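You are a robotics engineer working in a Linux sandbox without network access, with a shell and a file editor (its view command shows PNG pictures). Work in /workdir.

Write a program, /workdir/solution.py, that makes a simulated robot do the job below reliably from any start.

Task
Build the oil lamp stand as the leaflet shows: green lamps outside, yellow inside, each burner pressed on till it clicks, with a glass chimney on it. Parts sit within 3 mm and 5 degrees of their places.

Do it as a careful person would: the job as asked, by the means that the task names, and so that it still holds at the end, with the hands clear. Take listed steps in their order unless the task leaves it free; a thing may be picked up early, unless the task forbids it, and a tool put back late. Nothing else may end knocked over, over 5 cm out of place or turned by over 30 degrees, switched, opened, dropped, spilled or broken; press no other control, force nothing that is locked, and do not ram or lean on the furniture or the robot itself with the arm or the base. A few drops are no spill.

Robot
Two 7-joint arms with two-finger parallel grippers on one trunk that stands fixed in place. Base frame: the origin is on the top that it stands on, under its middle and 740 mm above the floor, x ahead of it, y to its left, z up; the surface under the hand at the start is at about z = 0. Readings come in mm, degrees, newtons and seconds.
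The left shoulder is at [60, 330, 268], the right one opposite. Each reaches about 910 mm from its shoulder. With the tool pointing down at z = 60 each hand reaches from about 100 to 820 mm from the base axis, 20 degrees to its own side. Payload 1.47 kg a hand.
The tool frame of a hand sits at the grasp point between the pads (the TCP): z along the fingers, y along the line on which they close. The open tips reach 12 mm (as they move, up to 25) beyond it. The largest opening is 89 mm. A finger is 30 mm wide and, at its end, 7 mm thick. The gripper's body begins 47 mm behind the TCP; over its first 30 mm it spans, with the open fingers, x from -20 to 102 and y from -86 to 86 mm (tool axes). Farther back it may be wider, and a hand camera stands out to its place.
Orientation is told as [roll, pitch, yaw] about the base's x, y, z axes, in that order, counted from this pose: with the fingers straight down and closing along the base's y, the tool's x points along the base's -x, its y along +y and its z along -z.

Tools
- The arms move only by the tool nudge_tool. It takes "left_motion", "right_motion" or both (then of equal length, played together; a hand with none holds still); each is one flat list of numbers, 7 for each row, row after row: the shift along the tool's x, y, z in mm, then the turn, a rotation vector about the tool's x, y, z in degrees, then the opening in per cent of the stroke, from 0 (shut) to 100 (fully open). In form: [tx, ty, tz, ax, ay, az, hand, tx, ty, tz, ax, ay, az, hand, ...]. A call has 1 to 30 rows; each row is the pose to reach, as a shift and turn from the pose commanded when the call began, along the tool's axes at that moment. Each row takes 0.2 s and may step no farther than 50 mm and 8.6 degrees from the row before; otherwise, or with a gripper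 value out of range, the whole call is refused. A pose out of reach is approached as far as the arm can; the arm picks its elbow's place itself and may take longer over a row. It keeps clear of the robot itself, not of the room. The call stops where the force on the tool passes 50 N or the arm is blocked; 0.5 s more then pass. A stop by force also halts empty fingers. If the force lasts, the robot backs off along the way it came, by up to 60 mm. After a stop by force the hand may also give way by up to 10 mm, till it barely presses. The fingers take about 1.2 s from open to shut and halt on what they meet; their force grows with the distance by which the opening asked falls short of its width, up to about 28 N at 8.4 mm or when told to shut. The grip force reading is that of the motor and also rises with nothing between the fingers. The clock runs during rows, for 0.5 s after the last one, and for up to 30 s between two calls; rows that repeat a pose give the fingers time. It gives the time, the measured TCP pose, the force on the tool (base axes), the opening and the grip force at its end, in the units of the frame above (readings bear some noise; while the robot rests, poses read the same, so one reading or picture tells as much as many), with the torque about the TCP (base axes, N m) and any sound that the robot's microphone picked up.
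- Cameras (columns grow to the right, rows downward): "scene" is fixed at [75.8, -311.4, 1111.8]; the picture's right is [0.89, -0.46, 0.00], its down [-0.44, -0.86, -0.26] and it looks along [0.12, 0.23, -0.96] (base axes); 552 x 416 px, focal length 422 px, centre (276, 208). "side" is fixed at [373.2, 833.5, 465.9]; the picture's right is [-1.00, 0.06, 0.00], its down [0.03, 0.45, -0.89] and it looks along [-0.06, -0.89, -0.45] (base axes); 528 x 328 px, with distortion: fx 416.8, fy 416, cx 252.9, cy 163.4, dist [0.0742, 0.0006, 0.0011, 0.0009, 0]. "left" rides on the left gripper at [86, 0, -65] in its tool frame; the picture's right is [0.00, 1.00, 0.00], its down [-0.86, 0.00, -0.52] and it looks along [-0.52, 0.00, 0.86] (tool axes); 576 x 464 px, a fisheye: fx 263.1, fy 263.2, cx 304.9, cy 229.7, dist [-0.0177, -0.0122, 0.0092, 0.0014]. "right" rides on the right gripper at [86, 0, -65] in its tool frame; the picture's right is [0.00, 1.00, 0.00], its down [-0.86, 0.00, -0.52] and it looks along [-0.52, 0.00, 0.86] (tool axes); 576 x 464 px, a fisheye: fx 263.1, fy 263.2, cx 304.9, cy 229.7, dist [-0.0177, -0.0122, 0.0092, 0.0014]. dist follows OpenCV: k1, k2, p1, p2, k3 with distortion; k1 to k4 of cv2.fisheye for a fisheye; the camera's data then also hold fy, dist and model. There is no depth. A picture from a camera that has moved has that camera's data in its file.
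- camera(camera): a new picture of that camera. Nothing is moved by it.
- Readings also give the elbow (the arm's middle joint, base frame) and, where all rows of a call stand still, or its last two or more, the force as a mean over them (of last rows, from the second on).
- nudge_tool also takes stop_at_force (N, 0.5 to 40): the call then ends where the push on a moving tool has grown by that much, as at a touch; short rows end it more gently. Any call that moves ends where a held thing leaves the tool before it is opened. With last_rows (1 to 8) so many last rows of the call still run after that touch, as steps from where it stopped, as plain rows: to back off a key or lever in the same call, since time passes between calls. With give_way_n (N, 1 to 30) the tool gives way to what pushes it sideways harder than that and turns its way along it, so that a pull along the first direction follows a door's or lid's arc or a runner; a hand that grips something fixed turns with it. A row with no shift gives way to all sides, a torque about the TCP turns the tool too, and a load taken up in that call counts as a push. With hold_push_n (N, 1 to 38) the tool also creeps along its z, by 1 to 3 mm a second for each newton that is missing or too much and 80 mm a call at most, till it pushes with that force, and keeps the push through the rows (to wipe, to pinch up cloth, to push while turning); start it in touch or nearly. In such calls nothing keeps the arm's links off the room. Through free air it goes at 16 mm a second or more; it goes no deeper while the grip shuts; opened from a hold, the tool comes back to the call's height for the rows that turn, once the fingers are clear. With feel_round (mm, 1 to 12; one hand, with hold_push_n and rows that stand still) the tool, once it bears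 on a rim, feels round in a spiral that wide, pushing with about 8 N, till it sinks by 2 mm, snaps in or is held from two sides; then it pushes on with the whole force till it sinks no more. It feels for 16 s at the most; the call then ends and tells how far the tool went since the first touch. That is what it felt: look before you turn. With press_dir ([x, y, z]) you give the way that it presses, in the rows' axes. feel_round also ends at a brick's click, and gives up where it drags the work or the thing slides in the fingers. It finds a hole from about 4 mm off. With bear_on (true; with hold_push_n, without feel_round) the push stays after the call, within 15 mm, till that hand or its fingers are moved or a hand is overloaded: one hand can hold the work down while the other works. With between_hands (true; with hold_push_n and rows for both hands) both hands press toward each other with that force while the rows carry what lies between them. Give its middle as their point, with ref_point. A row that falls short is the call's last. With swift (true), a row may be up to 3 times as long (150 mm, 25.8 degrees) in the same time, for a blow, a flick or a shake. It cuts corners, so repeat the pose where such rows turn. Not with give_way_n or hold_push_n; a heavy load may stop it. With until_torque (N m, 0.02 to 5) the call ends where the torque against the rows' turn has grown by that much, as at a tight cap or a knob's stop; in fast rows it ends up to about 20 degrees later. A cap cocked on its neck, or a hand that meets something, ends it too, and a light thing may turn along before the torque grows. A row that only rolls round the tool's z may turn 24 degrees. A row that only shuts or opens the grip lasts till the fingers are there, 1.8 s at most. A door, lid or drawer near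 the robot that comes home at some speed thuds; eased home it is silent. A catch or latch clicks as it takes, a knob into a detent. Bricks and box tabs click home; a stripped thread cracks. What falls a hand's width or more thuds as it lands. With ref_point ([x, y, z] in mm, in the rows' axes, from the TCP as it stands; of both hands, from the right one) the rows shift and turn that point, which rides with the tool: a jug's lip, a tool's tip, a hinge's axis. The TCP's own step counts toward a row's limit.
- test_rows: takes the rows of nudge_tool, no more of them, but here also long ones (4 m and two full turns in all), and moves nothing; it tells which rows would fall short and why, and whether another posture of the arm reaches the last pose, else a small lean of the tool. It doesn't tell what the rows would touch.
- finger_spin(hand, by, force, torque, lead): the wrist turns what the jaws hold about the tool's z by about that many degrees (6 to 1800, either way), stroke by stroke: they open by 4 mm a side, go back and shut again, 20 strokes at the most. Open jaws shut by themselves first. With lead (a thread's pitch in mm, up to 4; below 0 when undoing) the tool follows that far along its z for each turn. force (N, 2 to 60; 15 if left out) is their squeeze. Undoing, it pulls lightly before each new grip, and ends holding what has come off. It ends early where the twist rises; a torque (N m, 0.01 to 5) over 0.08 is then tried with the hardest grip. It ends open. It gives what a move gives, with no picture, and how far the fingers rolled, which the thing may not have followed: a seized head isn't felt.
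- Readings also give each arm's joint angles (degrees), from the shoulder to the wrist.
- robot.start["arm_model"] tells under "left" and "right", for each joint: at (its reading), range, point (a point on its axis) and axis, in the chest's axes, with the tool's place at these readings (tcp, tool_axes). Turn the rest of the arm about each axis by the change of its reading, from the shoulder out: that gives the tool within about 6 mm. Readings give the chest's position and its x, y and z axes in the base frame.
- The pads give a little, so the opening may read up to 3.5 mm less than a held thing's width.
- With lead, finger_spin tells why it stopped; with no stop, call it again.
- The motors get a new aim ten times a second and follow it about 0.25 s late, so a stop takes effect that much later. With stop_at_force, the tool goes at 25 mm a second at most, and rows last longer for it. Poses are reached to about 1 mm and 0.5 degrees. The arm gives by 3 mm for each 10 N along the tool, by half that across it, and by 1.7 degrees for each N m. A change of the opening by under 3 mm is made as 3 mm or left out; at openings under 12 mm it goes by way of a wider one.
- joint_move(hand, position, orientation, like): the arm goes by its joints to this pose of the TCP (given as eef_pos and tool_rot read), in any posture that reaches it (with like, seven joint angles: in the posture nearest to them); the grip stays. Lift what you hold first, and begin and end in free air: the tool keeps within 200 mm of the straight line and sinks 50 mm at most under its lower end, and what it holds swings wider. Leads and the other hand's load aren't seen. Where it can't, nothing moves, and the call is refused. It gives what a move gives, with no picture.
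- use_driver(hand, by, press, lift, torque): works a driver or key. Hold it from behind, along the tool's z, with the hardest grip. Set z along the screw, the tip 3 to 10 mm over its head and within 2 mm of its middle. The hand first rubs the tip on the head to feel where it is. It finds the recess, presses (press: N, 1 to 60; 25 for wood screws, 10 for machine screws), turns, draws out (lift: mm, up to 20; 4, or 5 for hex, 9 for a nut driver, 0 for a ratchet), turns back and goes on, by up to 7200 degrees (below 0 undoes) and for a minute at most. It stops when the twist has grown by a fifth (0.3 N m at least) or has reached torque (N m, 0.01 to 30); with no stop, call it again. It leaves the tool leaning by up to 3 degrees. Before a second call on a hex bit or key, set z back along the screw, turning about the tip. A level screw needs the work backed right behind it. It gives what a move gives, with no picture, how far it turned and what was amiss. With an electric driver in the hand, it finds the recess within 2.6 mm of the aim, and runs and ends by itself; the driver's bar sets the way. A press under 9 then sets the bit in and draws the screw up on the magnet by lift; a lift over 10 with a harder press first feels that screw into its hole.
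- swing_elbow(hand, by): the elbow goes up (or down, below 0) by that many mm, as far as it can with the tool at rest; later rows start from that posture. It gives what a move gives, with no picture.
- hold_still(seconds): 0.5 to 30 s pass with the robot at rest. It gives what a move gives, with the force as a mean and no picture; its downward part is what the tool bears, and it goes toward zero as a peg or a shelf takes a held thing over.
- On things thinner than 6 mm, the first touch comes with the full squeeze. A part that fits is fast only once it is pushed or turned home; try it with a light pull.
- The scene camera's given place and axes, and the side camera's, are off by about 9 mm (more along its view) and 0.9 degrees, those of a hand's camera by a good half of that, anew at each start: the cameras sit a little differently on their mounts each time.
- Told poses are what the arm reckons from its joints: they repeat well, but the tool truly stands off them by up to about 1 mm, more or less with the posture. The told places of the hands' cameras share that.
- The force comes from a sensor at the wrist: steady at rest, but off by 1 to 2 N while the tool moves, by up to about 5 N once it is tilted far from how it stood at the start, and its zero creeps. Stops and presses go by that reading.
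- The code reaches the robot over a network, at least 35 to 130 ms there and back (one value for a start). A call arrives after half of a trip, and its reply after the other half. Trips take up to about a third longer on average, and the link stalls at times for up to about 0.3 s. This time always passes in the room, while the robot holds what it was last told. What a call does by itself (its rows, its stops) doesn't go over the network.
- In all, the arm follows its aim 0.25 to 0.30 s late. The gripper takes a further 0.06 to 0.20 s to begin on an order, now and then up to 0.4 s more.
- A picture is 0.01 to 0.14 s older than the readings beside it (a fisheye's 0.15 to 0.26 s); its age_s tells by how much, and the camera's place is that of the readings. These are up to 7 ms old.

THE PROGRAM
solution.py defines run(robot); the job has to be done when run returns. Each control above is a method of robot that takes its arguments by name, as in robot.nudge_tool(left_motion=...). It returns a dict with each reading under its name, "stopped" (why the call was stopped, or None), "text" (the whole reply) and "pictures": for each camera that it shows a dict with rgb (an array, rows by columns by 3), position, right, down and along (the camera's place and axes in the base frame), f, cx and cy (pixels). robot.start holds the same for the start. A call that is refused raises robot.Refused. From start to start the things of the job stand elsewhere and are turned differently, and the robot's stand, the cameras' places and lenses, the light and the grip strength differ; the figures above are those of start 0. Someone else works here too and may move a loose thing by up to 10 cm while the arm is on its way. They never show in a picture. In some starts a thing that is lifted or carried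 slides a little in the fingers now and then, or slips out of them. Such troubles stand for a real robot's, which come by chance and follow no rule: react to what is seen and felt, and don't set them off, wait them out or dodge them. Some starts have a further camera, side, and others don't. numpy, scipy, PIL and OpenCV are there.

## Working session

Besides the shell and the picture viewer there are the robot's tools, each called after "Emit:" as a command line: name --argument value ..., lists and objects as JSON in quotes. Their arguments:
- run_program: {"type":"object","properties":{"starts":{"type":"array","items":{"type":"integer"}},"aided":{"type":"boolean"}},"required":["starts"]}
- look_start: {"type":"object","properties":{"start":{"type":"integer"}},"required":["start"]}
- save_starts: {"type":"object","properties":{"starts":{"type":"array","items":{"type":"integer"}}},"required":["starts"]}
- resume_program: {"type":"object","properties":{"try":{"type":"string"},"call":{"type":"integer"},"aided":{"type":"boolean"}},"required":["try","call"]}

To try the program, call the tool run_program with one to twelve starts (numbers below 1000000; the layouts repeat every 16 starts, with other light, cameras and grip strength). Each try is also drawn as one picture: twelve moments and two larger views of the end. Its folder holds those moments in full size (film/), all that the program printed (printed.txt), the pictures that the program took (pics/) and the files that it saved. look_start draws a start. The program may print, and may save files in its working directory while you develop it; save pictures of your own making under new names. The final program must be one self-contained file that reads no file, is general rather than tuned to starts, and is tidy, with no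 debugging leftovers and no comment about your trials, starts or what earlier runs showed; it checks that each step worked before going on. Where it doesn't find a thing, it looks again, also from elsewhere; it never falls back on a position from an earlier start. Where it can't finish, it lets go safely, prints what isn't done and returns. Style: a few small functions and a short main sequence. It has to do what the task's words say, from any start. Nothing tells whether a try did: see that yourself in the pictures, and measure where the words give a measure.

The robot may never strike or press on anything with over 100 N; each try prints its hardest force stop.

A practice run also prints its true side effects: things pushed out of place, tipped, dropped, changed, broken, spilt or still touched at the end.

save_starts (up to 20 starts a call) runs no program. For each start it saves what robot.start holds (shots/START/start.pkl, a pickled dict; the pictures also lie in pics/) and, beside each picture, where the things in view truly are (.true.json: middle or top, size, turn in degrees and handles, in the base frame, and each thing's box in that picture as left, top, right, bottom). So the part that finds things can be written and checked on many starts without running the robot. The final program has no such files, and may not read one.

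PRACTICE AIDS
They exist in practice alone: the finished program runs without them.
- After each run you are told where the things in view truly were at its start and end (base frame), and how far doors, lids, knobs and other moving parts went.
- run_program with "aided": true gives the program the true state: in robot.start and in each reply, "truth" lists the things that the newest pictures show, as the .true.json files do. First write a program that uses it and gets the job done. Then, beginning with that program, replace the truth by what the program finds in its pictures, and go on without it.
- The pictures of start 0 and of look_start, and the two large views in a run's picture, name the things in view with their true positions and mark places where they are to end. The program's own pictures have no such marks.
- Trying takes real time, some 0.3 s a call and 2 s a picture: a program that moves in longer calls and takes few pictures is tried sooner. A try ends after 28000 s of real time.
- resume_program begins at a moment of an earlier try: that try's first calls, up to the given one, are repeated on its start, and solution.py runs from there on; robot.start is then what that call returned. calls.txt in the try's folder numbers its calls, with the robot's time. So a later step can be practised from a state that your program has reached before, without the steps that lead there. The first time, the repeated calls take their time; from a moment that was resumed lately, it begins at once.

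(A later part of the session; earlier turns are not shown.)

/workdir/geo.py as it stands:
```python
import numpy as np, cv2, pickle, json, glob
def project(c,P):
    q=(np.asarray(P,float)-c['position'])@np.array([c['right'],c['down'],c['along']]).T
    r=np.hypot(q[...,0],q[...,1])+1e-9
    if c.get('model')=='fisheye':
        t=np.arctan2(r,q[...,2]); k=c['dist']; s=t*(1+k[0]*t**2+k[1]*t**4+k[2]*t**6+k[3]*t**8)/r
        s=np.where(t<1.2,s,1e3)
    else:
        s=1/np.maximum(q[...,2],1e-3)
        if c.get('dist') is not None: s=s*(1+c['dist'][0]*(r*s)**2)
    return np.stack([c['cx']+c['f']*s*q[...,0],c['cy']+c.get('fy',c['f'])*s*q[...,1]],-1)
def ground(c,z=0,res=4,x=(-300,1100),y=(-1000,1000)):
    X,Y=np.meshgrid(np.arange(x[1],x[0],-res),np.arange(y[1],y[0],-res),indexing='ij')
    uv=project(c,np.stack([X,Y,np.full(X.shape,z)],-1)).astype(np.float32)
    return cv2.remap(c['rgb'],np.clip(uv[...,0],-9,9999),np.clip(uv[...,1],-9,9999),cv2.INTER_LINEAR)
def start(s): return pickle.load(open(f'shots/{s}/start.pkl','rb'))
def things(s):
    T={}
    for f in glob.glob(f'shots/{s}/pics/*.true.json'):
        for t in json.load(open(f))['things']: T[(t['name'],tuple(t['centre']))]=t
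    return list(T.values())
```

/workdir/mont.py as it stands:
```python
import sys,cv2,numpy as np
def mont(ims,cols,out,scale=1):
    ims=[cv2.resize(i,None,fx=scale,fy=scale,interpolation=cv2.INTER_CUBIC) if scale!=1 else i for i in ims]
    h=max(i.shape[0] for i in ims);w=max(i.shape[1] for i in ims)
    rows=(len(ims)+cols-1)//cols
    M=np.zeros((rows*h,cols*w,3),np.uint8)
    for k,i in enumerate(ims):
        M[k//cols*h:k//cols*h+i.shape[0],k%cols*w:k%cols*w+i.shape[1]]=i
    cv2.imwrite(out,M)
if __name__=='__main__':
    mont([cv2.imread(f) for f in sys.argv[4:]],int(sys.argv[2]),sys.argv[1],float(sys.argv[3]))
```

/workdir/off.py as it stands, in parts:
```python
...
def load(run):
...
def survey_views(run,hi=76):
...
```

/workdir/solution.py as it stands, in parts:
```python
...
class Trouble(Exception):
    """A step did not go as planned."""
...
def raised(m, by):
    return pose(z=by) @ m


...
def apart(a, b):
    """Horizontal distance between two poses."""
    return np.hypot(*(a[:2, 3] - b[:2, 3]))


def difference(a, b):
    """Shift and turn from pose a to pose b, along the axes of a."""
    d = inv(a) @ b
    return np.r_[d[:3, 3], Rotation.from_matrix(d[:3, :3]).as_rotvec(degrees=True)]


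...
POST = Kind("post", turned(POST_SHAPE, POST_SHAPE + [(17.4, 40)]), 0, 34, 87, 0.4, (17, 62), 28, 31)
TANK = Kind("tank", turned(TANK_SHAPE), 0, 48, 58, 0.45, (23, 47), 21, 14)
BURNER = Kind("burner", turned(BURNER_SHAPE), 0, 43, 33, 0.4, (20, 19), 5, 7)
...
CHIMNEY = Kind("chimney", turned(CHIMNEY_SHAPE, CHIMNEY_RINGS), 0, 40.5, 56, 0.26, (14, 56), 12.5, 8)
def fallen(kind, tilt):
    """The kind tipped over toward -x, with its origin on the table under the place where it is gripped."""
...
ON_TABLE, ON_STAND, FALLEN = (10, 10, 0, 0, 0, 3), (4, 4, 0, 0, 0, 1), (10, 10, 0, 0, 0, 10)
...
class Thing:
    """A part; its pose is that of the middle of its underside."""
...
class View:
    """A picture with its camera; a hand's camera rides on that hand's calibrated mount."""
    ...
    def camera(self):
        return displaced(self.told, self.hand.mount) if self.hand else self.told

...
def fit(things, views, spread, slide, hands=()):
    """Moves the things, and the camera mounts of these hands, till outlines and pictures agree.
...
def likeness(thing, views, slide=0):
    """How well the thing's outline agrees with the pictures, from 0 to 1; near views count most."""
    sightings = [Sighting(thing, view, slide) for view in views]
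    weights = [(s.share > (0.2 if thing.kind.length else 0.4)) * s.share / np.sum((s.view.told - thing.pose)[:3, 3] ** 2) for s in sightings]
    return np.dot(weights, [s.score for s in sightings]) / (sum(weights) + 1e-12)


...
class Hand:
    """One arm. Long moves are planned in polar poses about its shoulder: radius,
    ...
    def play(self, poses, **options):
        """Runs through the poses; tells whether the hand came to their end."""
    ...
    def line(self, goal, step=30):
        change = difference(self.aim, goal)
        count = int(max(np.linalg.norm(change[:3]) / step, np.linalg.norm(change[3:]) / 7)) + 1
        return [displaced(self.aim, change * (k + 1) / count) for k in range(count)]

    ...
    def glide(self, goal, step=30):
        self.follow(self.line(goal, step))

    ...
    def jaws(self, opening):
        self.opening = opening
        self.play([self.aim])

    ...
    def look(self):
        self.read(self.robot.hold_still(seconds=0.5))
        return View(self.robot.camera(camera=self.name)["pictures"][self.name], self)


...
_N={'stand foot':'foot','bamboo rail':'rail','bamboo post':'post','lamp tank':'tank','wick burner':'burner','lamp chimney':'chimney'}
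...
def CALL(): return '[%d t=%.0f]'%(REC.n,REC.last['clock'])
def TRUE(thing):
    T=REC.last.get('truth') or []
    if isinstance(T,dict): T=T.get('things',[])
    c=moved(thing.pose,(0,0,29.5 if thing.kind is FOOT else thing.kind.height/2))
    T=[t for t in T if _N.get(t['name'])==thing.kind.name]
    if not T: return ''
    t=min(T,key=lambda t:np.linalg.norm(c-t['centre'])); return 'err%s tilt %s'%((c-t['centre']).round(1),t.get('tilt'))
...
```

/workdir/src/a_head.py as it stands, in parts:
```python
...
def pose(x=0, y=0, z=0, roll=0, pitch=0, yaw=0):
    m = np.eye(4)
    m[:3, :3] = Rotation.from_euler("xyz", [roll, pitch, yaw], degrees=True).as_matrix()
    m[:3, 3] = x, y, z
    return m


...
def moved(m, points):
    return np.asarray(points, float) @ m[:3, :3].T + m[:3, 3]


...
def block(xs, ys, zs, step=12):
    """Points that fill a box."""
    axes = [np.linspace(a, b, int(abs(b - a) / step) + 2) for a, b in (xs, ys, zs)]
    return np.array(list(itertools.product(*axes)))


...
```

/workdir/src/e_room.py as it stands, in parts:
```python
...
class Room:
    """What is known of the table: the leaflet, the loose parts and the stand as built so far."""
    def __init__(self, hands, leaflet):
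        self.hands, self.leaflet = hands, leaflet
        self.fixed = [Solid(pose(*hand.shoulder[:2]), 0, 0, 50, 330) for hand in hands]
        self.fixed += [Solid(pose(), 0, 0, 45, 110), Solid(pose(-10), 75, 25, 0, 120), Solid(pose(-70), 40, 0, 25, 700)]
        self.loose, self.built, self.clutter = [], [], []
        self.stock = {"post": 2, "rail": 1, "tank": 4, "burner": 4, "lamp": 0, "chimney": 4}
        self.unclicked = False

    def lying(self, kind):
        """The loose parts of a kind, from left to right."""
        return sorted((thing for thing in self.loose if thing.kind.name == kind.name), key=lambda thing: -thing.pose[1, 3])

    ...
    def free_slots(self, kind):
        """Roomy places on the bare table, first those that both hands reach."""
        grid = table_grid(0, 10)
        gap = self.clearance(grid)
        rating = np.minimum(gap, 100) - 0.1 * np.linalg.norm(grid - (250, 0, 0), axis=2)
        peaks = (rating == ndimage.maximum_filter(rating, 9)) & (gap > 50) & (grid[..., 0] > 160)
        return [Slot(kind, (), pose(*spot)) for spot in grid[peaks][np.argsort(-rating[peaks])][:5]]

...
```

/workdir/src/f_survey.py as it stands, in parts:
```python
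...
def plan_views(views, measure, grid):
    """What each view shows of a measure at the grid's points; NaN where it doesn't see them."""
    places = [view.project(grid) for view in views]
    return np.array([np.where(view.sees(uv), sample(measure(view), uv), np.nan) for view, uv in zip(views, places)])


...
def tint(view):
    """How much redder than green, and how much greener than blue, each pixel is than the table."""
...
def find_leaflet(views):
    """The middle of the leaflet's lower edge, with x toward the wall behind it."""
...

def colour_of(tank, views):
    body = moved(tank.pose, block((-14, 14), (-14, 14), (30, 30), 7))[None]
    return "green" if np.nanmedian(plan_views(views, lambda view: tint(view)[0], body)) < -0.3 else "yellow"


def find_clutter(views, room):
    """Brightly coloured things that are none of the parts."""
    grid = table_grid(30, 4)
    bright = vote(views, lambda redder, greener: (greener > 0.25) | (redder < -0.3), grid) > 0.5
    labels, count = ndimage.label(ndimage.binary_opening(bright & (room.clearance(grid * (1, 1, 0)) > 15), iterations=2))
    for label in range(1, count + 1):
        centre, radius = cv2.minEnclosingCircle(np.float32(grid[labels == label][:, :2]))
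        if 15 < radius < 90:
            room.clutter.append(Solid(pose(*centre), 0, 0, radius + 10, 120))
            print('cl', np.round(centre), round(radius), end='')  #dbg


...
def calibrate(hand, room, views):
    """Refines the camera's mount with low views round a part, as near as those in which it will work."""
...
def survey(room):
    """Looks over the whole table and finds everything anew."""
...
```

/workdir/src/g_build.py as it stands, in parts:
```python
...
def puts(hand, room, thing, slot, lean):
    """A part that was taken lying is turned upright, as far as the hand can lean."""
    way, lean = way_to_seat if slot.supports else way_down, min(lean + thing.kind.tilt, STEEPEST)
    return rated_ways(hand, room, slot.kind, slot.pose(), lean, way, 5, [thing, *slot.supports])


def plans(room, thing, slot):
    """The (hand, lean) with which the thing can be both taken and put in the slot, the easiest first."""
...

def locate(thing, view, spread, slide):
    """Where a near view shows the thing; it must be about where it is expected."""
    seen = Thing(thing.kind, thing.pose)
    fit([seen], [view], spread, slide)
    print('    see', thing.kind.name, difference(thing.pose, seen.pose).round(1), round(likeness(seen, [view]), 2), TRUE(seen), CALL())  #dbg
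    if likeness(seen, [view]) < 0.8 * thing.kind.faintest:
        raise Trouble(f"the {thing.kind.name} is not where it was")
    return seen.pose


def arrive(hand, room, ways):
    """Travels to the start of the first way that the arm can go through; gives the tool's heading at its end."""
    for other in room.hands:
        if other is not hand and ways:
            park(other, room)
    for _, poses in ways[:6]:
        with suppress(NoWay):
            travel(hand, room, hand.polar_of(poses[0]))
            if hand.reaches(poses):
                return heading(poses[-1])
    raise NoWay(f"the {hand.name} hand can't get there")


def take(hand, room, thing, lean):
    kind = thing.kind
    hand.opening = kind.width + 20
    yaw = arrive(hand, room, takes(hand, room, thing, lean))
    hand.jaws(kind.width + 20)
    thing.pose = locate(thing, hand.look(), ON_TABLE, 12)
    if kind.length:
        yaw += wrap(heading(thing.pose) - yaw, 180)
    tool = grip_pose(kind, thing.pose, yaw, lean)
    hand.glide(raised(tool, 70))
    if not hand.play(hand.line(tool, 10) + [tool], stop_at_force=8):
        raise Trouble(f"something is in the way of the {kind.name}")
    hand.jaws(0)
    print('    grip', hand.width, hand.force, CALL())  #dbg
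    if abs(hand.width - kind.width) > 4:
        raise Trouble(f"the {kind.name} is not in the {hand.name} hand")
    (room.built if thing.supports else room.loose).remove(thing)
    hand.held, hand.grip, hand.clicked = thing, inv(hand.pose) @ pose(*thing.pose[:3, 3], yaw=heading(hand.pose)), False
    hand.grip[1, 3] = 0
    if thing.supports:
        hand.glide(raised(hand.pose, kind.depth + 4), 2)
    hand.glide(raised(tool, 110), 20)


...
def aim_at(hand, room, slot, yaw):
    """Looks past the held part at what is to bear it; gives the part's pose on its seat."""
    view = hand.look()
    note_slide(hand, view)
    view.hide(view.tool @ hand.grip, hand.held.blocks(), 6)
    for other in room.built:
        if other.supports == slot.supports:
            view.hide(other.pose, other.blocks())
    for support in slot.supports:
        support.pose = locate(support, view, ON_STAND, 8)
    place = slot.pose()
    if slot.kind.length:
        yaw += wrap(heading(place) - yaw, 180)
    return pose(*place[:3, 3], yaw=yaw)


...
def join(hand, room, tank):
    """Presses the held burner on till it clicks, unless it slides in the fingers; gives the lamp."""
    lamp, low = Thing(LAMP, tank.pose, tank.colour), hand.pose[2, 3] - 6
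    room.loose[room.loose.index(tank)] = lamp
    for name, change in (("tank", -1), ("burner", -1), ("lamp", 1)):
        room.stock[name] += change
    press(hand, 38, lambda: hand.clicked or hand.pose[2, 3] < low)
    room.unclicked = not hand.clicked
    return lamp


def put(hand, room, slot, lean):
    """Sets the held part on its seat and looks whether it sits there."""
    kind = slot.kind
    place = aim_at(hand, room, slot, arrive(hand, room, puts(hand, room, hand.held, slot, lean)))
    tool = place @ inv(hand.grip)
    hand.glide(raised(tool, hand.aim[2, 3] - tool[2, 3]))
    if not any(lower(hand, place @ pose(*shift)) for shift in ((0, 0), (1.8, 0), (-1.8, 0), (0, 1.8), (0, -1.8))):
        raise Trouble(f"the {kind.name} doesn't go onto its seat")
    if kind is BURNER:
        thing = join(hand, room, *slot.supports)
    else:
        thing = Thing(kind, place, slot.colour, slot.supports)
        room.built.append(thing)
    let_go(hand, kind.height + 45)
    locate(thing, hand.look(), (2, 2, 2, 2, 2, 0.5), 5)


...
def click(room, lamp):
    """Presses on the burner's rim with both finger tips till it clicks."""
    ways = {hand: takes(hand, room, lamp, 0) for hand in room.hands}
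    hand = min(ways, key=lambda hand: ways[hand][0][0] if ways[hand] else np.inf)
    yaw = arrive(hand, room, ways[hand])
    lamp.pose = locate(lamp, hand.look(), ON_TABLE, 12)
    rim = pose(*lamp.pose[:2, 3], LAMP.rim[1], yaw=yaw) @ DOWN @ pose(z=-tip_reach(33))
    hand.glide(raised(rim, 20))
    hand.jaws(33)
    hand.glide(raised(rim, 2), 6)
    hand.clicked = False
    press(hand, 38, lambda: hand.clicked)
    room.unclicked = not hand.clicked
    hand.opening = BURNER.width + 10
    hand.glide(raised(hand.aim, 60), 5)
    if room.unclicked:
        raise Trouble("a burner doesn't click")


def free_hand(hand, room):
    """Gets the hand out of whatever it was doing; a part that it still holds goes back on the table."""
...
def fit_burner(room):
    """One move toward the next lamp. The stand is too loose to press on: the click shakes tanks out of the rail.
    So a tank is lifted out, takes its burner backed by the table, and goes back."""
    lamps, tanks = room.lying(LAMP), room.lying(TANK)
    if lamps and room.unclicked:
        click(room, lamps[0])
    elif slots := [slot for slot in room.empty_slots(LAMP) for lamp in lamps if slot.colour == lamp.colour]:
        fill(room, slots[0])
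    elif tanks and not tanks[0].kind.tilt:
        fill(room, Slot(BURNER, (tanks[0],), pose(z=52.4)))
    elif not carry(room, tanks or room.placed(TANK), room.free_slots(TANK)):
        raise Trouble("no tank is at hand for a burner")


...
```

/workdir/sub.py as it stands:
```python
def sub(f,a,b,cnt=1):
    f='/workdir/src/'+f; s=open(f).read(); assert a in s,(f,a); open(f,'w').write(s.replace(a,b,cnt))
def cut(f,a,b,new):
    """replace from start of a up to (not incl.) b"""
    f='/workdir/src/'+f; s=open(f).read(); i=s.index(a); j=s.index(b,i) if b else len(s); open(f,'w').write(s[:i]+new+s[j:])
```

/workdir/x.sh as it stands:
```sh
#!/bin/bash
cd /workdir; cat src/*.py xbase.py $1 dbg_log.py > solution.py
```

```bash
cd /workdir && python3 - <<'E'
import pickle
L=pickle.load(open('runs/049_start65/log.pkl','rb'))
for i in (163,):
    print(L[i][1]); print(L[i][2]['text']); print(L[i][2]['stopped'])
L=pickle.load(open('runs/049_start66/log.pkl','rb'))
for i in (211,):
    print(L[i][1]); print(L[i][2]['text']); print(L[i][2]['stopped'])
E
```

```text
{'right_motion': [0.3665304012198476, -0.024479843848041583, 1.4524131723004814, 0.001290045276423825, -0.002070257835982817, -0.0030009562757247125, 0.0, 0.733060802439752, -0.048959687696083165, 2.9048263446009557, 0.002580090552847682, -0.0041405156719655275, -0.006001912551449402, 0.0, 1.099591203659628, -0.07343953154423843, 4.357239516901437, 0.0038701358292714955, -0.006210773507944458, -0.009002868827174123, 0.0, 1.4661216048795325, -0.09791937539233686, 5.8096526892019185, 0.005160181105695386, -0.008281031343928252, -0.012003825102898857, 0.0, 1.832652006099437, -0.12239921924037844, 7.262065861502407, 0.0064502263821192545, -0.010351289179909854, -0.015004781378623567, 0.0, 2.1991824073193413, -0.14687906308847687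, 8.714479033802888, 0.007740271658543069, -0.012421547015893897, -0.018005737654348274, 0.0, 2.5657128085392458, -0.1713589069365753, 10.16689220610337, 0.00903031693496693, -0.014491804851874207, -0.021006693930073, 0.0, 2.932243209759122, -0.19583875078461688, 11.619305378403851, 0.010320362211390773, -0.01656206268785762, -0.02400765020579771, 0.0, 3.298773610978998, -0.2203185946327153, 13.071718550704333, 0.011610407487814625, -0.018632320523839594, -0.027008606481522434, 0.0, 3.6653040121989022, -0.24479843848081373, 14.524131723004821, 0.012900452764238473, -0.02070257835982072, -0.030009562757247133, 0.0, 4.031834413418807, -0.2692782823288553, 15.976544895305295, 0.014190498040662334, -0.022772836195800946, -0.03301051903297184, 0.0, 4.398364814638683, -0.2937581261770106, 17.428958067605777, 0.015480543317086183, -0.024843094031784103, -0.03601147530869656, 0.0, 4.764895215858587, -0.318237970025109, 18.88137123990625, 0.016770588593510053, -0.026913351867766184, -0.039012431584421296, 0.0, 5.1314256170784915, -0.3427178138731506, 20.333784412206732, 0.018060633869933874, -0.02898360970374949, -0.042013387860146, 0.0, 5.4979560182983676, -0.367197657721249, 21.786197584507214, 0.01935067914635774, -0.03105386753972993, -0.04501434413587072, 0.0, 5.864486419518272, -0.39167750156934744, 23.23861075680771, 0.020640724422781576, -0.03312412537571213, -0.048015300411595435, 0.0, 6.231016820738176, -0.41615734541744587, 24.69102392910819, 0.021930769699205415, -0.03519438321169429, -0.051016256687320155, 0.0, 6.597547221958052, -0.44063718926548745, 26.14343710140868, 0.023220814975629278, -0.037264641047674754, -0.054017212963044854, 0.0, 6.9640776231779284, -0.4651170331135859, 27.59585027370916, 0.02451086025205315, -0.03933489888365726, -0.0570181692387696, 0.0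, 7.330608024397833, -0.4895968769616843, 29.048263446009635, 0.025800905528477, -0.041405156719638576, -0.060019125514494315, 0.0, 7.697138425617737, -0.5140767208097827, 30.500676618310116, 0.02709095080490086, -0.04347541455562305, -0.06302008179021906, 0.0, 8.063668826837642, -0.5385565646578812, 31.95308979061059, 0.028380996081324692, -0.045545672391604314, -0.06602103806594373, 0.0, 8.430199228057518, -0.5630364085060364, 33.405502962911086, 0.029671041357748555, -0.047615930227585285, -0.06902199434166846, 0.0, 8.796729629277422, -0.587516252354078, 34.85791613521157, 0.030961086634172397, -0.04968618806356895, -0.07202295061739317, 0.0], 'stop_at_force': 3}
clock: 235.6
left_eef_pos: [175.3, 528.8, 340.5]
left_tool_rot: [0.0, -0.1, 150.0]
left_force: [-0.2, -0.3, -0.8]
left_ft_torque: [0.06, -0.03, 0.0]
left_width: 43.6
left_grasp_force: 0.0
left_joint angles: [-53.4, -49.0, -3.7, 137.2, -2.9, 91.8, -85.9]
left_elbow: [-53.9, 181.9, 500.0]
right_eef_pos: [403.7, -183.4, 108.5]
right_tool_rot: [0.3, -14.8, -90.2]
right_force: [-0.3, 0.0, -0.5]
right_ft_torque: [-0.03, 0.0, 0.0]
right_width: 33.8
right_grasp_force: 28.0
right_joint angles: [24.8, -2.1, 4.7, 140.2, -16.7, 50.3, -48.7]
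right_elbow: [96.0, -309.1, 562.9]
right joints allow a turn about the tool's z of: [220.0, -120.0]
chest position: [0.1, -0.0, 268.0]
chest axes: [[1.0, 0.0, 0.0], [0.0, 1.0, 0.0], [0.0, 0.0, 1.0]]
stopped in row 9 (right hand): the force on the tool changed by as much as was asked; the commanded pose now lies on the row's line, as far along as the tool got
stopped in row 9 (right hand): the force on the tool changed by as much as was asked; the commanded pose now lies on the row's line, as far along as the tool got
{'left_motion': [-0.037405798262568624, -0.03712899829059779, 1.4498588103997747, 0.003846146055872556, -0.007645291025344004, -0.007719020127349432, 0.0, -0.07481159652516567, -0.07425799658113874, 2.8997176207994926, 0.007692292111745093, -0.015290582050688001, -0.015438040254698849, 0.0, -0.11221739478773429, -0.11138699487179338, 4.349576431199239, 0.011538438167617664, -0.022935873076032013, -0.02315706038204828, 0.0, -0.14962319305033134, -0.14851599316239117, 5.799435241598985, 0.015384584223490202, -0.030581164101376016, -0.030876080509397705, 0.0, -0.18702899131289996, -0.18564499145287527, 7.2492940519987314, 0.01923073027936281, -0.03822645512672001, -0.038595100636747114, 0.0, -0.224434789575497, -0.2227739897435299, 8.69915286239845, 0.023076876335235336, -0.04587174615206401, -0.04631412076409655, 0.0, -0.26184058783806563, -0.259902988034014, 10.149011672798224, 0.026923022391107953, -0.05351703717740803, -0.05403314089144599, 0.0, -0.2992463861006627, -0.29703198632466865, 11.598870483197942, 0.030769168446980466, -0.06116232820275203, -0.06175216101879541, 0.0, -0.3366521843632313, -0.33416098461526644, 13.048729293597688, 0.034615314502853024, -0.06880761922809601, -0.06947118114614484, 0.0, -0.3740579826257999, -0.3712899829058074, 14.498588103997434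, 0.03846146055872558, -0.07645291025344, -0.07719020127349424, 0.0, -0.41146378088836855, -0.4084189811964052, 15.94844691439718, 0.04230760661459815, -0.08409820127878402, -0.0849092214008437, 0.0, -0.448869579150994, -0.445547979487003, 17.3983057247969, 0.0461537526704707, -0.09174349230412802, -0.0926282415281931, 0.0, -0.48627537741356264, -0.48267697777760077, 18.848164535196673, 0.04999989872634329, -0.099388783329472, -0.10034726165554253, 0.0], 'stop_at_force': 3}
clock: 336.0
left_eef_pos: [418.0, 148.7, 147.4]
left_tool_rot: [0.4, 0.0, 89.8]
left_force: [-0.4, 0.8, 0.2]
left_ft_torque: [-0.01, -0.08, 0.0]
left_width: 47.7
left_grasp_force: 27.3
left_joint angles: [33.8, -6.4, -7.0, 138.2, -0.8, 48.5, -62.8]
left_elbow: [79.2, 324.7, 565.1]
right_eef_pos: [175.5, -528.1, 340.4]
right_tool_rot: [0.2, 0.0, -149.8]
right_force: [0.1, 0.0, 0.1]
right_ft_torque: [-0.01, 0.01, 0.0]
right_width: 44.1
right_grasp_force: 0.1
right_joint angles: [-53.6, -49.4, -3.6, 137.5, -2.7, 91.6, -86.3]
right_elbow: [-53.9, -181.0, 499.0]
left joints allow a turn about the tool's z of: [110.0, -240.0]
chest position: [-0.2, 0.0, 267.9]
chest axes: [[1.0, 0.0, 0.0], [0.0, 1.0, 0.0], [0.0, 0.0, 1.0]]
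stopped in row 7 (left hand): the force on the tool changed by as much as was asked; the commanded pose now lies on the row's line, as far along as the tool got
stopped in row 7 (left hand): the force on the tool changed by as much as was asked; the commanded pose now lies on the row's line, as far along as the tool got
```

```bash
cd /workdir && for i in 5 6 7 8 9 10 11 12 13; do echo "--- ex$i"; cat ex$i.py | cut -c1-220; done | head -150; ls runs | sed -n 30,62p | tr '\n' ' '
```

```text
--- ex5
def run(robot):
    hands=[Hand(robot,n) for n in ('left','right')]
    views=[View(robot.start['pictures']['scene'])]+[View(robot.start['pictures'][h.name],h) for h in hands]
    score,leaflet=find_leaflet(views); print(score,leaflet[:2,3],heading(leaflet))
    room=Room(hands,leaflet)
    for h in hands: park(h,room); print(h.name,h.polar().round(),h.joints)
    robot.camera(camera='scene')
    for h in hands:
        v=survey(h,room); print(len(v),h.joints); park(h,room); print(h.name,h.polar().round(),h.joints)
--- ex6
def jm(hand,q):
    q=np.array(q,float); m=hand.place_of(q)
    like=[-q[1],(q[0]-480)/5,0,205-q[0]/4.8,0,80,q[3]-180]
    try:
        r=hand.robot.joint_move(hand=hand.name,position=[float(v) for v in m[:3,3]],orientation=[0,float(q[4]),float(wrap(heading(m)))],like=[float(v) for v in like])
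        hand.read(r); hand.aim=hand.pose
        print(hand.name,q,r['clock'],hand.joints.round(),difference(m,hand.pose).round(1)); return True
    except hand.robot.Refused as e: print(hand.name,q,'REFUSED',e)
def run(robot):
    hands=[Hand(robot,n) for n in ('left','right')]
    views=[View(robot.start['pictures']['scene'])]+[View(robot.start['pictures'][h.name],h) for h in hands]
    score,leaflet=find_leaflet(views); print(score,leaflet[:2,3],heading(leaflet))
    room=Room(hands,leaflet)
    for h in hands:
        p=h.polar(); h.follow(h.arc([p,[p[0],p[1],340,p[3],0],[300,p[1],340,p[3],0]]))
        jm(h,(230,60,340,90,0))
    robot.camera(camera='scene')
    for hand in hands:
        spots = [(340, 60, 290, 90, 0)] + [(520, azimuth, 290, 90, 0) for azimuth in (45,15,-15,-45)]+[(330, -60, 290, 90, 0)]
        spots += [(340, azimuth, 290, 250, 0) for azimuth in (-65,-35,0,35,70)]
        for spot in map(np.array, spots):
            while spot[0] > 240 and room_for(hand, room, [hand.place_of(spot)])[0] < 30: spot[0] -= 40
            if jm(hand,spot): hand.look()
        jm(hand,(230,60,340,90,0))
--- ex7
def run(robot):
    h=mk(robot,'left'); st(h)
    h.glide(raised(h.aim,-4)); st(h)
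    g=h.aim
    for k in range(1,20):
        h.play([raised(g,-k)]*2); st(h,k)
        if h.force[2]>25: break
--- ex8
def run(robot):
    h=mk(robot,'left'); g0=h.aim
    up=pose(347.3,123.5,185,0,0,heading(g0))@DOWN
    def bad(): return 'thud' in h.text
    h.glide(up); h.glide(raised(up,-9),3); h.jaws(55); st(h,'released')
    h.glide(raised(up,15)); h.jaws(33); h.glide(raised(up,6))
    for f in (8,16,24,32,37):
        h.play([h.aim]*6,hold_push_n=f,give_way_n=1); st(h,f); print(h.pose[2,:3].round(3))
        if bad(): return
    h.glide(raised(h.aim,15)); h.jaws(14)
    top=pose(352.7,45.6,150+24.5+3,0,0,93)@DOWN
    h.glide(raised(h.aim,30)); h.glide(raised(top,45))
    for k in range(6):
        h.glide(top); h.play([h.aim]*10,hold_push_n=30,give_way_n=1); st(h,'t2')
        if bad(): return
--- ex9
def go(h,p,rows=2):
    h.read(h.robot.nudge_tool(**h.rows([p]*rows))); h.aim=p
def press(h,limit,verbose):
    start,place,rest=h.aim,h.pose[:3,3].copy(),h.force.copy(); path=[start]; worst=0; z0=None
    shift=np.zeros(3)
    for k in range(30):
        f=h.force-rest
        if f[2]>limit: break
        if f[2]<1: place=h.pose[:3,3].copy(); z0=shift[2]; shift[2]-=0.8
        else:
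            shift[:2]+=0.2*f[:2]-(h.pose[:2,3]-place[:2])*0.5
            depth=z0-shift[2]; step=min(0.8+0.3*depth,2.5)
            shift+=np.r_[shift[:2]/depth,-1]*step
        path.append(pose(*shift)@start); go(h,path[-1])
        f=h.force-rest; worst=max(worst,np.hypot(*f[:2])/(f[2]+4))
        if verbose: print('  ',shift.round(1),(h.pose[:3,3]-place).round(1),f.round(1))
        if bad(): return -1
    h.read(h.robot.nudge_tool(**h.rows(path[::-1]))); h.aim=start
    return -2 if bad() else worst
def run(robot):
    h=mk(robot,'right'); robot.camera(camera='scene'); st(h,'start'); h.jaws(0)
    yaw=90*round((heading(h.aim)-96)/90); n=0
    for x in (-117,-39,39,117):
      W=[]
      for k in range(4):
        top=along(x,150+2,yaw,0)
        T=[t for t in REC.last['truth'] if t['name']=='lamp tank' and np.hypot(*(top[:2,3]-t['centre'][:2]))<20]
        if T: top[:2,3]=T[0]['centre'][:2]
        if k==0: h.glide(raised(top,25))
        h.glide(top); w=press(h,34,n==0); n+=1; W.append(round(w,2))
        if w<0: st(h,'BAD %d %s'%(n,W)); return
      st(h,str(np.array(W))); h.glide(raised(top,25))
--- ex10
def go(h,ps):
    h.read(h.robot.nudge_tool(**h.rows(ps))); h.aim=ps[-1]
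def run(robot):
    h=mk(robot,'left'); h.opening=0; robot.camera(camera='scene'); up=h.aim; rng=np.random.default_rng(1); n=0
    for name,off,tilt in (('clean',0.0,0),('off',1.0,0),('tilt',0.3,3),('both',1.5,3)):
        for k in range(15):
            T={t['name']:np.array(t['centre']) for t in REC.last['truth'] if t['centre'][1]>130 and t['centre'][2]>110}
            a=rng.uniform(0,6.28); base=pose(*(T['lamp tank']-T['wick burner'])[:2]*0.5*(k>0))@up if off==0 else up
            if off==0: up=base
            p=pose(off*np.cos(a),off*np.sin(a))@base@pose(z=12)@pose(pitch=tilt*rng.choice([-1,1]))@pose(z=-12)
            go(h,[p]+[raised(p,-z) for z in np.arange(1.5,9.2,1.5)]+[raised(p,-9)]); f=h.force
            if bad(): st(h,'BAD down %s %d'%(name,k)); return
            go(h,[raised(p,-4),p,up,up])
            if bad(): st(h,'BAD up %s %d'%(name,k)); return
        print(name,f,end='; ')
    st(h,'end')
--- ex11
def run(robot):
    h=mk(robot,'left'); h.opening=0; l=mk(robot,'right'); rng=np.random.default_rng(2); h.glide(raised(h.aim,5)); where(h,heading(h.aim))
    end=pose(436.2,-17.7,100,0,25,-84)@DOWN@pose(z=-tip_reach(56))
    hover(l,end); l.jaws(68); l.glide(raised(end,80)); assert l.play(l.line(end,5),stop_at_force=5); l.jaws(0); print(l.width,l.force); assert l.width>54; bear(l,25); where(l,'held')
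    for phase in ('held','free'):
        for k in range(30):
            h.read(robot.hold_still(seconds=.5)); robot.camera(camera='scene')
            if k%5==0: print(REC.last['right_force'][2],end='; ')
            T={t['name']:np.array(t['centre']) for t in REC.last['truth'] if 130<t['centre'][1]<170 and t['centre'][2]>110}
            d=T['lamp tank']+(0,0,42.5)-T['wick burner']+np.r_[rng.normal(0,.3,2),0]
            p=pose(*d)@h.pose
            go(h,[raised(p,8)]*2+[raised(p,z) for z in np.arange(7.5,-.1,-1.5)]+[p])
            if bad(): return where(h,'BAD down %s %d'%(phase,k))
            h.opening=53; go(h,[p])
            if bad(): return where(h,'BAD drop %s %d'%(phase,k))
            go(h,[raised(p,-2.5)]); h.opening=0; go(h,[raised(p,-2.5)])
            if bad(): return where(h,'BAD grip %s %d'%(phase,k))
            go(h,[raised(p,2),raised(p,7),raised(p,12),raised(p,12)])
            if bad(): return where(h,'BAD up %s %d'%(phase,k))
        where(h,'%s %s'%(phase,REC.last['right_force']))
        if phase=='held': l.read(robot.hold_still(seconds=.5)); l.play(l.line(l.pose,2)); l.jaws(68); l.glide(raised(l.pose,70),10)
--- ex12
def run(robot):
    h=mk(robot,'right'); rng=np.random.default_rng(2)
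    def find(name,at):
        return min((t for t in REC.last['truth'] if name in t['name']),key=lambda t:np.hypot(*(np.array(t['centre'][:2])-at)))
    robot.camera(camera='scene'); B=(246,-217); K=(431,-421)
    h.glide(pose(400,-330,263)@DOWN); hover(h,pose(*B,0,yaw=-60)@DOWN,200); h.jaws(63)
    for k in range(2):
        robot.camera(camera='right'); b=find('burner',B)['centre']
        g=grip_pose(BURNER,pose(*b[:2]),-60,0); h.glide(raised(g,50*(1-k)),10)
    h.jaws(0); print(h.width); h.glide(raised(g,130)); hover(h,pose(*K,0,yaw=-60)@DOWN,160)
    for k in range(60):
        h.read(robot.hold_still(seconds=.5)); robot.camera(camera='right')
        t=find('tank',K); K=t['centre'][:2]; b=find('burner',K)
        print('%d,%d/%d/%d'%(*K,t['tilt'],t['yaw']),b['yaw'],end='; ')
        if t['tilt']>5 or abs(h.width-43)>3: return where(h,'BAD')
        d=np.array(t['centre'])+(0,0,42.5)-b['centre']+np.r_[rng.normal(0,.5,2),0]
        p=pose(*d)@h.pose
        h.glide(raised(p,12)); go(h,[raised(p,8)]*2+[raised(p,z) for z in np.arange(7.5,-.1,-1.5)]+[p])
027_start18 027_start19 027_start20 028_start19 028_start20 028_start21 028_start22 029_start18 030_start18 031_start32 031_start33 031_start34 031_start35 031_start37 031_start39 031_start40 031_start41 032_start32 033_start32 034_start18 035_start18 036_start18 037_start18 038_start18 039_start18 040_start32 041_start32 042_start32 043_start18 044_start18 045_start18 046_start18 047_start1 
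```

```bash
cd /workdir && cat > t24.py <<'E'
from off import *
def surveys(run):
    L,H,V=survey_views(run,99999); V=[v for v in V if 270<v.tool[2,3]<310]
    G=[[V[0]]]
    for a,b in zip(V,V[1:]):
        if b.i-a.i>25: G.append([])
        G[-1].append(b)
    return L,H,[g for g in G if len(g)>12]
if __name__=='__main__':
  for run in ('049_start64','049_start65','049_start66','049_start67'):
    L,H,G=surveys(run)
    for g in G[:5]:
        T=[l[2]['truth'] for l in L[g[0].i:g[-1].i] if l[2].get('truth')]
        T={(t['name'],*np.round(np.array(t['centre'])/20)):t for tt in T for t in tt}.values()
        out=[]
        for t in T:
            if t['name']=='lamp tank' and t['centre'][2]<60:
                lamp=any(b['name']=='wick burner' and np.hypot(*(np.array(b['centre'])-t['centre'])[:2])<5 for b in T)
                P=moved(pose(*t['centre'][:2]),block((-14,14),(-14,14),(10,40),10))[None]
                m=plan_views(g,lambda v:tint(v)[0],P); m=m[np.isfinite(m)]
                out.append('%s%.2f(%.2f)'%('L' if lamp else 't',(m<-.3).mean(),np.percentile(m,20)))
        print(run,g[0].i,*out)
E
python3 t24.py
```

```text
049_start64 9 t0.83(-0.75) t0.00(0.21) t0.00(0.19) t0.90(-0.76)
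049_start64 407 t0.00(0.13)
049_start64 916
049_start65 10 t0.87(-0.79) t0.00(0.20) t0.00(0.20) t0.87(-0.84)
049_start65 449 L0.00(0.22)
049_start65 744
049_start66 9 t0.85(-0.89) t0.00(0.19) t0.00(0.17) t0.79(-0.81)
049_start66 293 t0.84(-0.86)
049_start66 457 L0.40(-0.53)
049_start66 790 L0.48(-0.65) L0.00(0.22)
049_start66 900 L0.49(-0.64) L0.00(0.22)
049_start67 8 t0.85(-0.75) t0.00(0.19) t0.00(0.17) t0.86(-0.83)
049_start67 577
```

```bash
cd /workdir && cp -r src old/src_049 && python3 - <<'E'
from sub import *
cut('f_survey.py','def colour_of','def find_clutter','''def colour_of(tank, views):
    """A brass burner may hide much of a tank, so a little green is enough."""
    body = moved(tank.pose, block((-14, 14), (-14, 14), (10, 40), 10))[None]
    return "green" if np.nanpercentile(plan_views(views, lambda view: tint(view)[0], body), 15) < -0.3 else "yellow"


''')
cut('g_build.py','def locate','def arrive','''def locate(thing, view):
    """Moves the thing to where a near view shows it; it must be about where it is expected."""
    seen = Thing(thing.kind, thing.pose)
    fit([seen], [view], *((ON_STAND, 8) if thing.pose[2, 3] > 1 else (ON_TABLE, 24)))
    print('    see', thing.kind.name, difference(thing.pose, seen.pose)[[0, 1, 5]].round(1), round(likeness(seen, [view]), 2), TRUE(seen), CALL())  #dbg
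    if likeness(seen, [view]) < 0.8 * thing.kind.faintest:
        raise Trouble(f"the {thing.kind.name} is not where it was")
    thing.pose = seen.pose


''')
sub('g_build.py','thing.pose = locate(thing, hand.look(), ON_TABLE, 12)','locate(thing, hand.look())')
sub('g_build.py','support.pose = locate(support, view, ON_STAND, 8)','locate(support, view)')
sub('g_build.py','locate(thing, hand.look(), (2, 2, 2, 2, 2, 0.5), 5)','locate(thing, hand.look())')
sub('g_build.py','lamp.pose = locate(lamp, hand.look(), ON_TABLE, 12)','locate(lamp, hand.look())')
sub('g_build.py','''    room.unclicked = not hand.clicked
    return lamp''','''    room.unclicked = None if hand.clicked else lamp
    return lamp''')
sub('g_build.py','''    room.unclicked = not hand.clicked
    hand.opening = BURNER.width + 10
    hand.glide(raised(hand.aim, 60), 5)
''','''    room.unclicked = None if hand.clicked else lamp
    hand.play(hand.line(raised(hand.aim, 12), 3))
    hand.glide(raised(hand.aim, 60))
''')
sub('g_build.py','click(room, lamps[0])','click(room, min(lamps, key=lambda lamp: apart(lamp.pose, room.unclicked.pose)))')
sub('e_room.py','self.unclicked = False','self.unclicked = None')
E
cat > ex14.py <<'E'
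def truths():
    REC.camera(camera='scene'); return REC.last['truth']
def tell(tag):
    print(tag,' '.join('%s%d,%d,%d/%d/%d'%(t['name'].split()[-1][:2],*t['centre'],t['tilt'],t['yaw']) for t in truths() if t['tilt']>3))
def drop(room,kind,rng,height):
    for thing in room.lying(kind)[::-1] if rng.random()<.5 else room.lying(kind):
        if thing.kind.tilt: continue
        slot=room.free_slots(kind)[rng.integers(2)]
        for hand,lean in plans(room,thing,slot):
            with suppress(NoWay): take(hand,room,thing,lean)
            if hand.held:
                arrive(hand,room,puts(hand,room,hand.held,slot,lean))
                hand.glide(hand.aim@pose(pitch=rng.choice([-25,25]))@pose(z=-height)); hand.jaws(hand.width+25); hand.held=None
                hand.robot.hold_still(seconds=3)
                T=[t for t in hand.robot.camera(camera=hand.name)['truth'] if _N.get(t['name'])==kind.name]
                T=[t for t in T if all(np.hypot(*(o.pose[:2,3]-t['centre'][:2]))>10 for o in room.loose)]
                print('DROP',kind.name,slot.pose()[:2,3],[(t['centre'],t['tilt'],t['yaw']) for t in T])
                for t in T: room.loose.append(Thing(fallen(kind,90),pose(*t['centre'][:2])))
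                return
def run(robot):
    hands = [Hand(robot, name) for name in ("left", "right")]
    pictures = robot.start["pictures"]; rng=np.random.default_rng(int(robot.start['left_eef_pos'][0]*10))
    room = Room(hands, find_leaflet([View(pictures["scene"])] + [View(pictures[hand.name], hand) for hand in hands]))
    views=survey(room)
    for hand in hands: calibrate(hand, room, views)
    for kind in (CHIMNEY,BURNER,POST,TANK,CHIMNEY,BURNER):
        try: drop(room,kind,rng,rng.uniform(0,80))
        except Trouble as e: print('T',e); [free_hand(h,room) for h in hands]
    survey(room); tell('FALLEN')
E
./x.sh ex14.py; python3 -m py_compile solution.py
```

```text
(no output)
```

Emit:
run_program --starts '[68,69,71,73]' --aided true

```text
start 68: the program ran to its end; ended at 373 s after 253 calls; force stops 0; side effects: pelita burner0 on the floor; picture: runs/050_start68/film.png
truly, at the start (base frame, mm): stand foot middle [426.0, 74.0, 30.0], turned 69.0 degrees; bamboo post middle [771.0, 498.0, 44.0], turned 89.0 degrees; bamboo post middle [312.0, -233.0, 44.0], turned 20.0 degrees; bamboo rail middle [319.0, 239.0, 8.0], turned -131.0 degrees; lamp tank middle [29.0, -104.0, 29.0], turned -165.0 degrees; lamp chimney middle [103.0, 107.0, 28.0], turned -113.0 degrees; lamp tank middle [708.0, 202.0, 29.0], turned 21.0 degrees; lamp chimney middle [592.0, 314.0, 28.0], turned -161.0 degrees; lamp tank middle [-42.0, -154.0, 29.0], turned 46.0 degrees; lamp chimney middle [479.0, 426.0, 28.0], turned 34.0 degrees; lamp tank middle [623.0, 436.0, 29.0], turned 147.0 degrees; lamp chimney middle [134.0, 29.0, 28.0], turned -13.0 degrees; wick burner middle [430.0, 517.0, 17.0], turned 21.0 degrees; wick burner middle [225.0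, -204.0, 17.0], turned -31.0 degrees; wick burner middle [178.0, 274.0, 17.0], turned 101.0 degrees; wick burner middle [196.0, -288.0, 17.0], turned -54.0 degrees
truly, at the end (base frame, mm): stand foot middle [426.0, 74.0, 30.0], turned 69.0 degrees; bamboo post middle [269.0, 530.0, 17.0], turned 47.0 degrees; bamboo post middle [312.0, -233.0, 44.0], turned 20.0 degrees; bamboo rail middle [319.0, 239.0, 8.0], turned -131.0 degrees; lamp tank middle [29.0, -104.0, 29.0], turned -165.0 degrees; lamp chimney middle [103.0, 107.0, 28.0], turned -113.0 degrees; lamp tank middle [708.0, 202.0, 29.0], turned 21.0 degrees; lamp chimney middle [592.0, 314.0, 28.0], turned -161.0 degrees; lamp tank middle [-42.0, -154.0, 29.0], turned 46.0 degrees; lamp chimney middle [233.0, -19.0, 28.0], turned 15.0 degrees; lamp tank middle [422.0, -339.0, 24.0], turned -134.0 degrees; lamp chimney middle [226.0, 376.0, 20.0], turned -120.0 degrees; wick burner middle [-697.0, 921.0, -723.0], turned 114.0 degrees; wick burner middle [225.0, -204.0, 17.0], turned -31.0 degrees; wick burner middle [178.0, 274.0, 17.0], turned 101.0 degrees; wick burner middle [390.0, 244.0, 15.0], turned -104.0 degrees

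start 69: the program ran to its end; ended at 496 s after 318 calls; force stops 0; side effects: none; picture: runs/050_start69/film.png
truly, at the start (base frame, mm): stand foot middle [396.0, -57.0, 30.0], turned -92.0 degrees; bamboo post middle [109.0, 243.0, 44.0], turned -53.0 degrees; bamboo post middle [511.0, -159.0, 44.0], turned 75.0 degrees; bamboo rail middle [178.0, -15.0, 8.0], turned -101.0 degrees; lamp tank middle [419.0, -500.0, 29.0], turned 19.0 degrees; lamp chimney middle [252.0, -506.0, 28.0], turned 89.0 degrees; lamp tank middle [371.0, 479.0, 29.0], turned -100.0 degrees; lamp chimney middle [526.0, -41.0, 28.0], turned -143.0 degrees; lamp tank middle [175.0, -274.0, 29.0], turned -6.0 degrees; lamp chimney middle [191.0, 301.0, 28.0], turned 92.0 degrees; lamp tank middle [484.0, 429.0, 29.0], turned 65.0 degrees; lamp chimney middle [407.0, -375.0, 28.0], turned -152.0 degrees; wick burner middle [474.0, 279.0, 17.0], turned -33.0 degrees; wick burner middle [565.0, -434.0, 17.0], turned -159.0 degrees; wick burner middle [256.0, 386.0, 17.0], turned -156.0 degrees; wick burner middle [502.0, -247.0, 17.0], turned -165.0 degrees
truly, at the end (base frame, mm): stand foot middle [397.0, -57.0, 30.0], turned -92.0 degrees; bamboo post middle [223.0, -160.0, 17.0], turned -144.0 degrees; bamboo post middle [511.0, -159.0, 44.0], turned 75.0 degrees; bamboo rail middle [178.0, -15.0, 8.0], turned -101.0 degrees; lamp tank middle [261.0, -228.0, 24.0], turned 173.0 degrees; lamp chimney middle [220.0, -296.0, 20.0], turned 131.0 degrees; lamp tank middle [371.0, 479.0, 29.0], turned -100.0 degrees; lamp chimney middle [526.0, -41.0, 28.0], turned -143.0 degrees; lamp tank middle [161.0, -295.0, 29.0], turned -89.0 degrees; lamp chimney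 middle [313.0, 265.0, 28.0], turned 27.0 degrees; lamp tank middle [484.0, 429.0, 29.0], turned 65.0 degrees; lamp chimney middle [407.0, -375.0, 28.0], turned -152.0 degrees; wick burner middle [474.0, 279.0, 17.0], turned -33.0 degrees; wick burner middle [319.0, -97.0, 17.0], turned 35.0 degrees; wick burner middle [212.0, -246.0, 17.0], turned 45.0 degrees; wick burner middle [502.0, -247.0, 17.0], turned -165.0 degrees

start 71: the program ran to its end; ended at 365 s after 240 calls; force stops 0; side effects: pelita burner3 is still touched; picture: runs/050_start71/film.png
truly, at the start (base frame, mm): stand foot middle [368.0, -123.0, 30.0], turned -92.0 degrees; bamboo post middle [407.0, 264.0, 44.0], turned 65.0 degrees; bamboo post middle [486.0, -169.0, 44.0], turned -140.0 degrees; bamboo rail middle [202.0, -104.0, 8.0], turned 76.0 degrees; lamp tank middle [285.0, -443.0, 29.0], turned 69.0 degrees; lamp chimney middle [226.0, -369.0, 28.0], turned 84.0 degrees; lamp tank middle [231.0, 335.0, 29.0], turned 137.0 degrees; lamp chimney middle [326.0, 212.0, 28.0], turned 43.0 degrees; lamp tank middle [622.0, -431.0, 29.0], turned -56.0 degrees; lamp chimney middle [494.0, 143.0, 28.0], turned 155.0 degrees; lamp tank middle [497.0, 299.0, 29.0], turned 59.0 degrees; lamp chimney middle [294.0, -531.0, 28.0], turned -10.0 degrees; wick burner middle [88.0, 123.0, 17.0], turned 179.0 degrees; wick burner middle [479.0, -639.0, 17.0], turned 1.0 degrees; wick burner middle [184.0, 165.0, 17.0], turned -166.0 degrees; wick burner middle [490.0, -446.0, 17.0], turned 164.0 degrees
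truly, at the end (base frame, mm): stand foot middle [368.0, -123.0, 30.0], turned -92.0 degrees; bamboo post middle [407.0, 264.0, 44.0], turned 65.0 degrees; bamboo post middle [388.0, 334.0, 17.0], turned -130.0 degrees; bamboo rail middle [202.0, -104.0, 8.0], turned 76.0 degrees; lamp tank middle [336.0, -523.0, 29.0], turned -55.0 degrees; lamp chimney middle [483.0, -266.0, 20.0], turned 32.0 degrees; lamp tank middle [231.0, 335.0, 29.0], turned 137.0 degrees; lamp chimney middle [326.0, 212.0, 28.0], turned 43.0 degrees; lamp tank middle [622.0, -431.0, 29.0], turned -56.0 degrees; lamp chimney middle [494.0, 143.0, 28.0], turned 155.0 degrees; lamp tank middle [497.0, 299.0, 29.0], turned 59.0 degrees; lamp chimney middle [538.0, -197.0, 28.0], turned 1.0 degrees; wick burner middle [88.0, 123.0, 17.0], turned 179.0 degrees; wick burner middle [598.0, -223.0, 14.0], turned 143.0 degrees; wick burner middle [184.0, 165.0, 17.0], turned -166.0 degrees; wick burner middle [240.0, 311.0, 163.0], turned -172.0 degrees

start 73: the program ran to its end; ended at 454 s after 312 calls; force stops 0; side effects: pelita burner3 on the floor; picture: runs/050_start73/film.png
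truly, at the start (base frame, mm): stand foot middle [399.0, -63.0, 30.0], turned -92.0 degrees; bamboo post middle [532.0, -36.0, 44.0], turned 126.0 degrees; bamboo post middle [509.0, -456.0, 44.0], turned -96.0 degrees; bamboo rail middle [293.0, -68.0, 8.0], turned -88.0 degrees; lamp tank middle [439.0, -359.0, 29.0], turned -25.0 degrees; lamp chimney middle [539.0, -229.0, 28.0], turned -15.0 degrees; lamp tank middle [397.0, 361.0, 29.0], turned -61.0 degrees; lamp chimney middle [496.0, 280.0, 28.0], turned -39.0 degrees; lamp tank middle [186.0, -342.0, 29.0], turned -80.0 degrees; lamp chimney middle [239.0, 204.0, 28.0], turned -79.0 degrees; lamp tank middle [207.0, 27.0, 29.0], turned -118.0 degrees; lamp chimney middle [287.0, -331.0, 28.0], turned 18.0 degrees; wick burner middle [342.0, 450.0, 17.0], turned 16.0 degrees; wick burner middle [84.0, -172.0, 17.0], turned 78.0 degrees; wick burner middle [355.0, 221.0, 17.0], turned 64.0 degrees; wick burner middle [225.0, -566.0, 17.0], turned -77.0 degrees
truly, at the end (base frame, mm): stand foot middle [399.0, -63.0, 30.0], turned -92.0 degrees; bamboo post middle [255.0, 349.0, 17.0], turned -157.0 degrees; bamboo post middle [508.0, -461.0, 44.0], turned -96.0 degrees; bamboo rail middle [293.0, -68.0, 8.0], turned -88.0 degrees; lamp tank middle [218.0, -155.0, 29.0], turned -30.0 degrees; lamp chimney middle [539.0, -229.0, 28.0], turned -15.0 degrees; lamp tank middle [397.0, 361.0, 29.0], turned -61.0 degrees; lamp chimney middle [543.0, -410.0, 20.0], turned 28.0 degrees; lamp tank middle [186.0, -342.0, 29.0], turned -80.0 degrees; lamp chimney middle [239.0, 204.0, 28.0], turned -79.0 degrees; lamp tank middle [207.0, 27.0, 29.0], turned -118.0 degrees; lamp chimney middle [232.0, -102.0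, 20.0], turned 114.0 degrees; wick burner middle [435.0, 179.0, 14.0], turned 22.0 degrees; wick burner middle [84.0, -172.0, 17.0], turned 78.0 degrees; wick burner middle [355.0, 221.0, 17.0], turned 64.0 degrees; wick burner middle [583.0, -500.0, -726.0], turned -136.0 degrees
```

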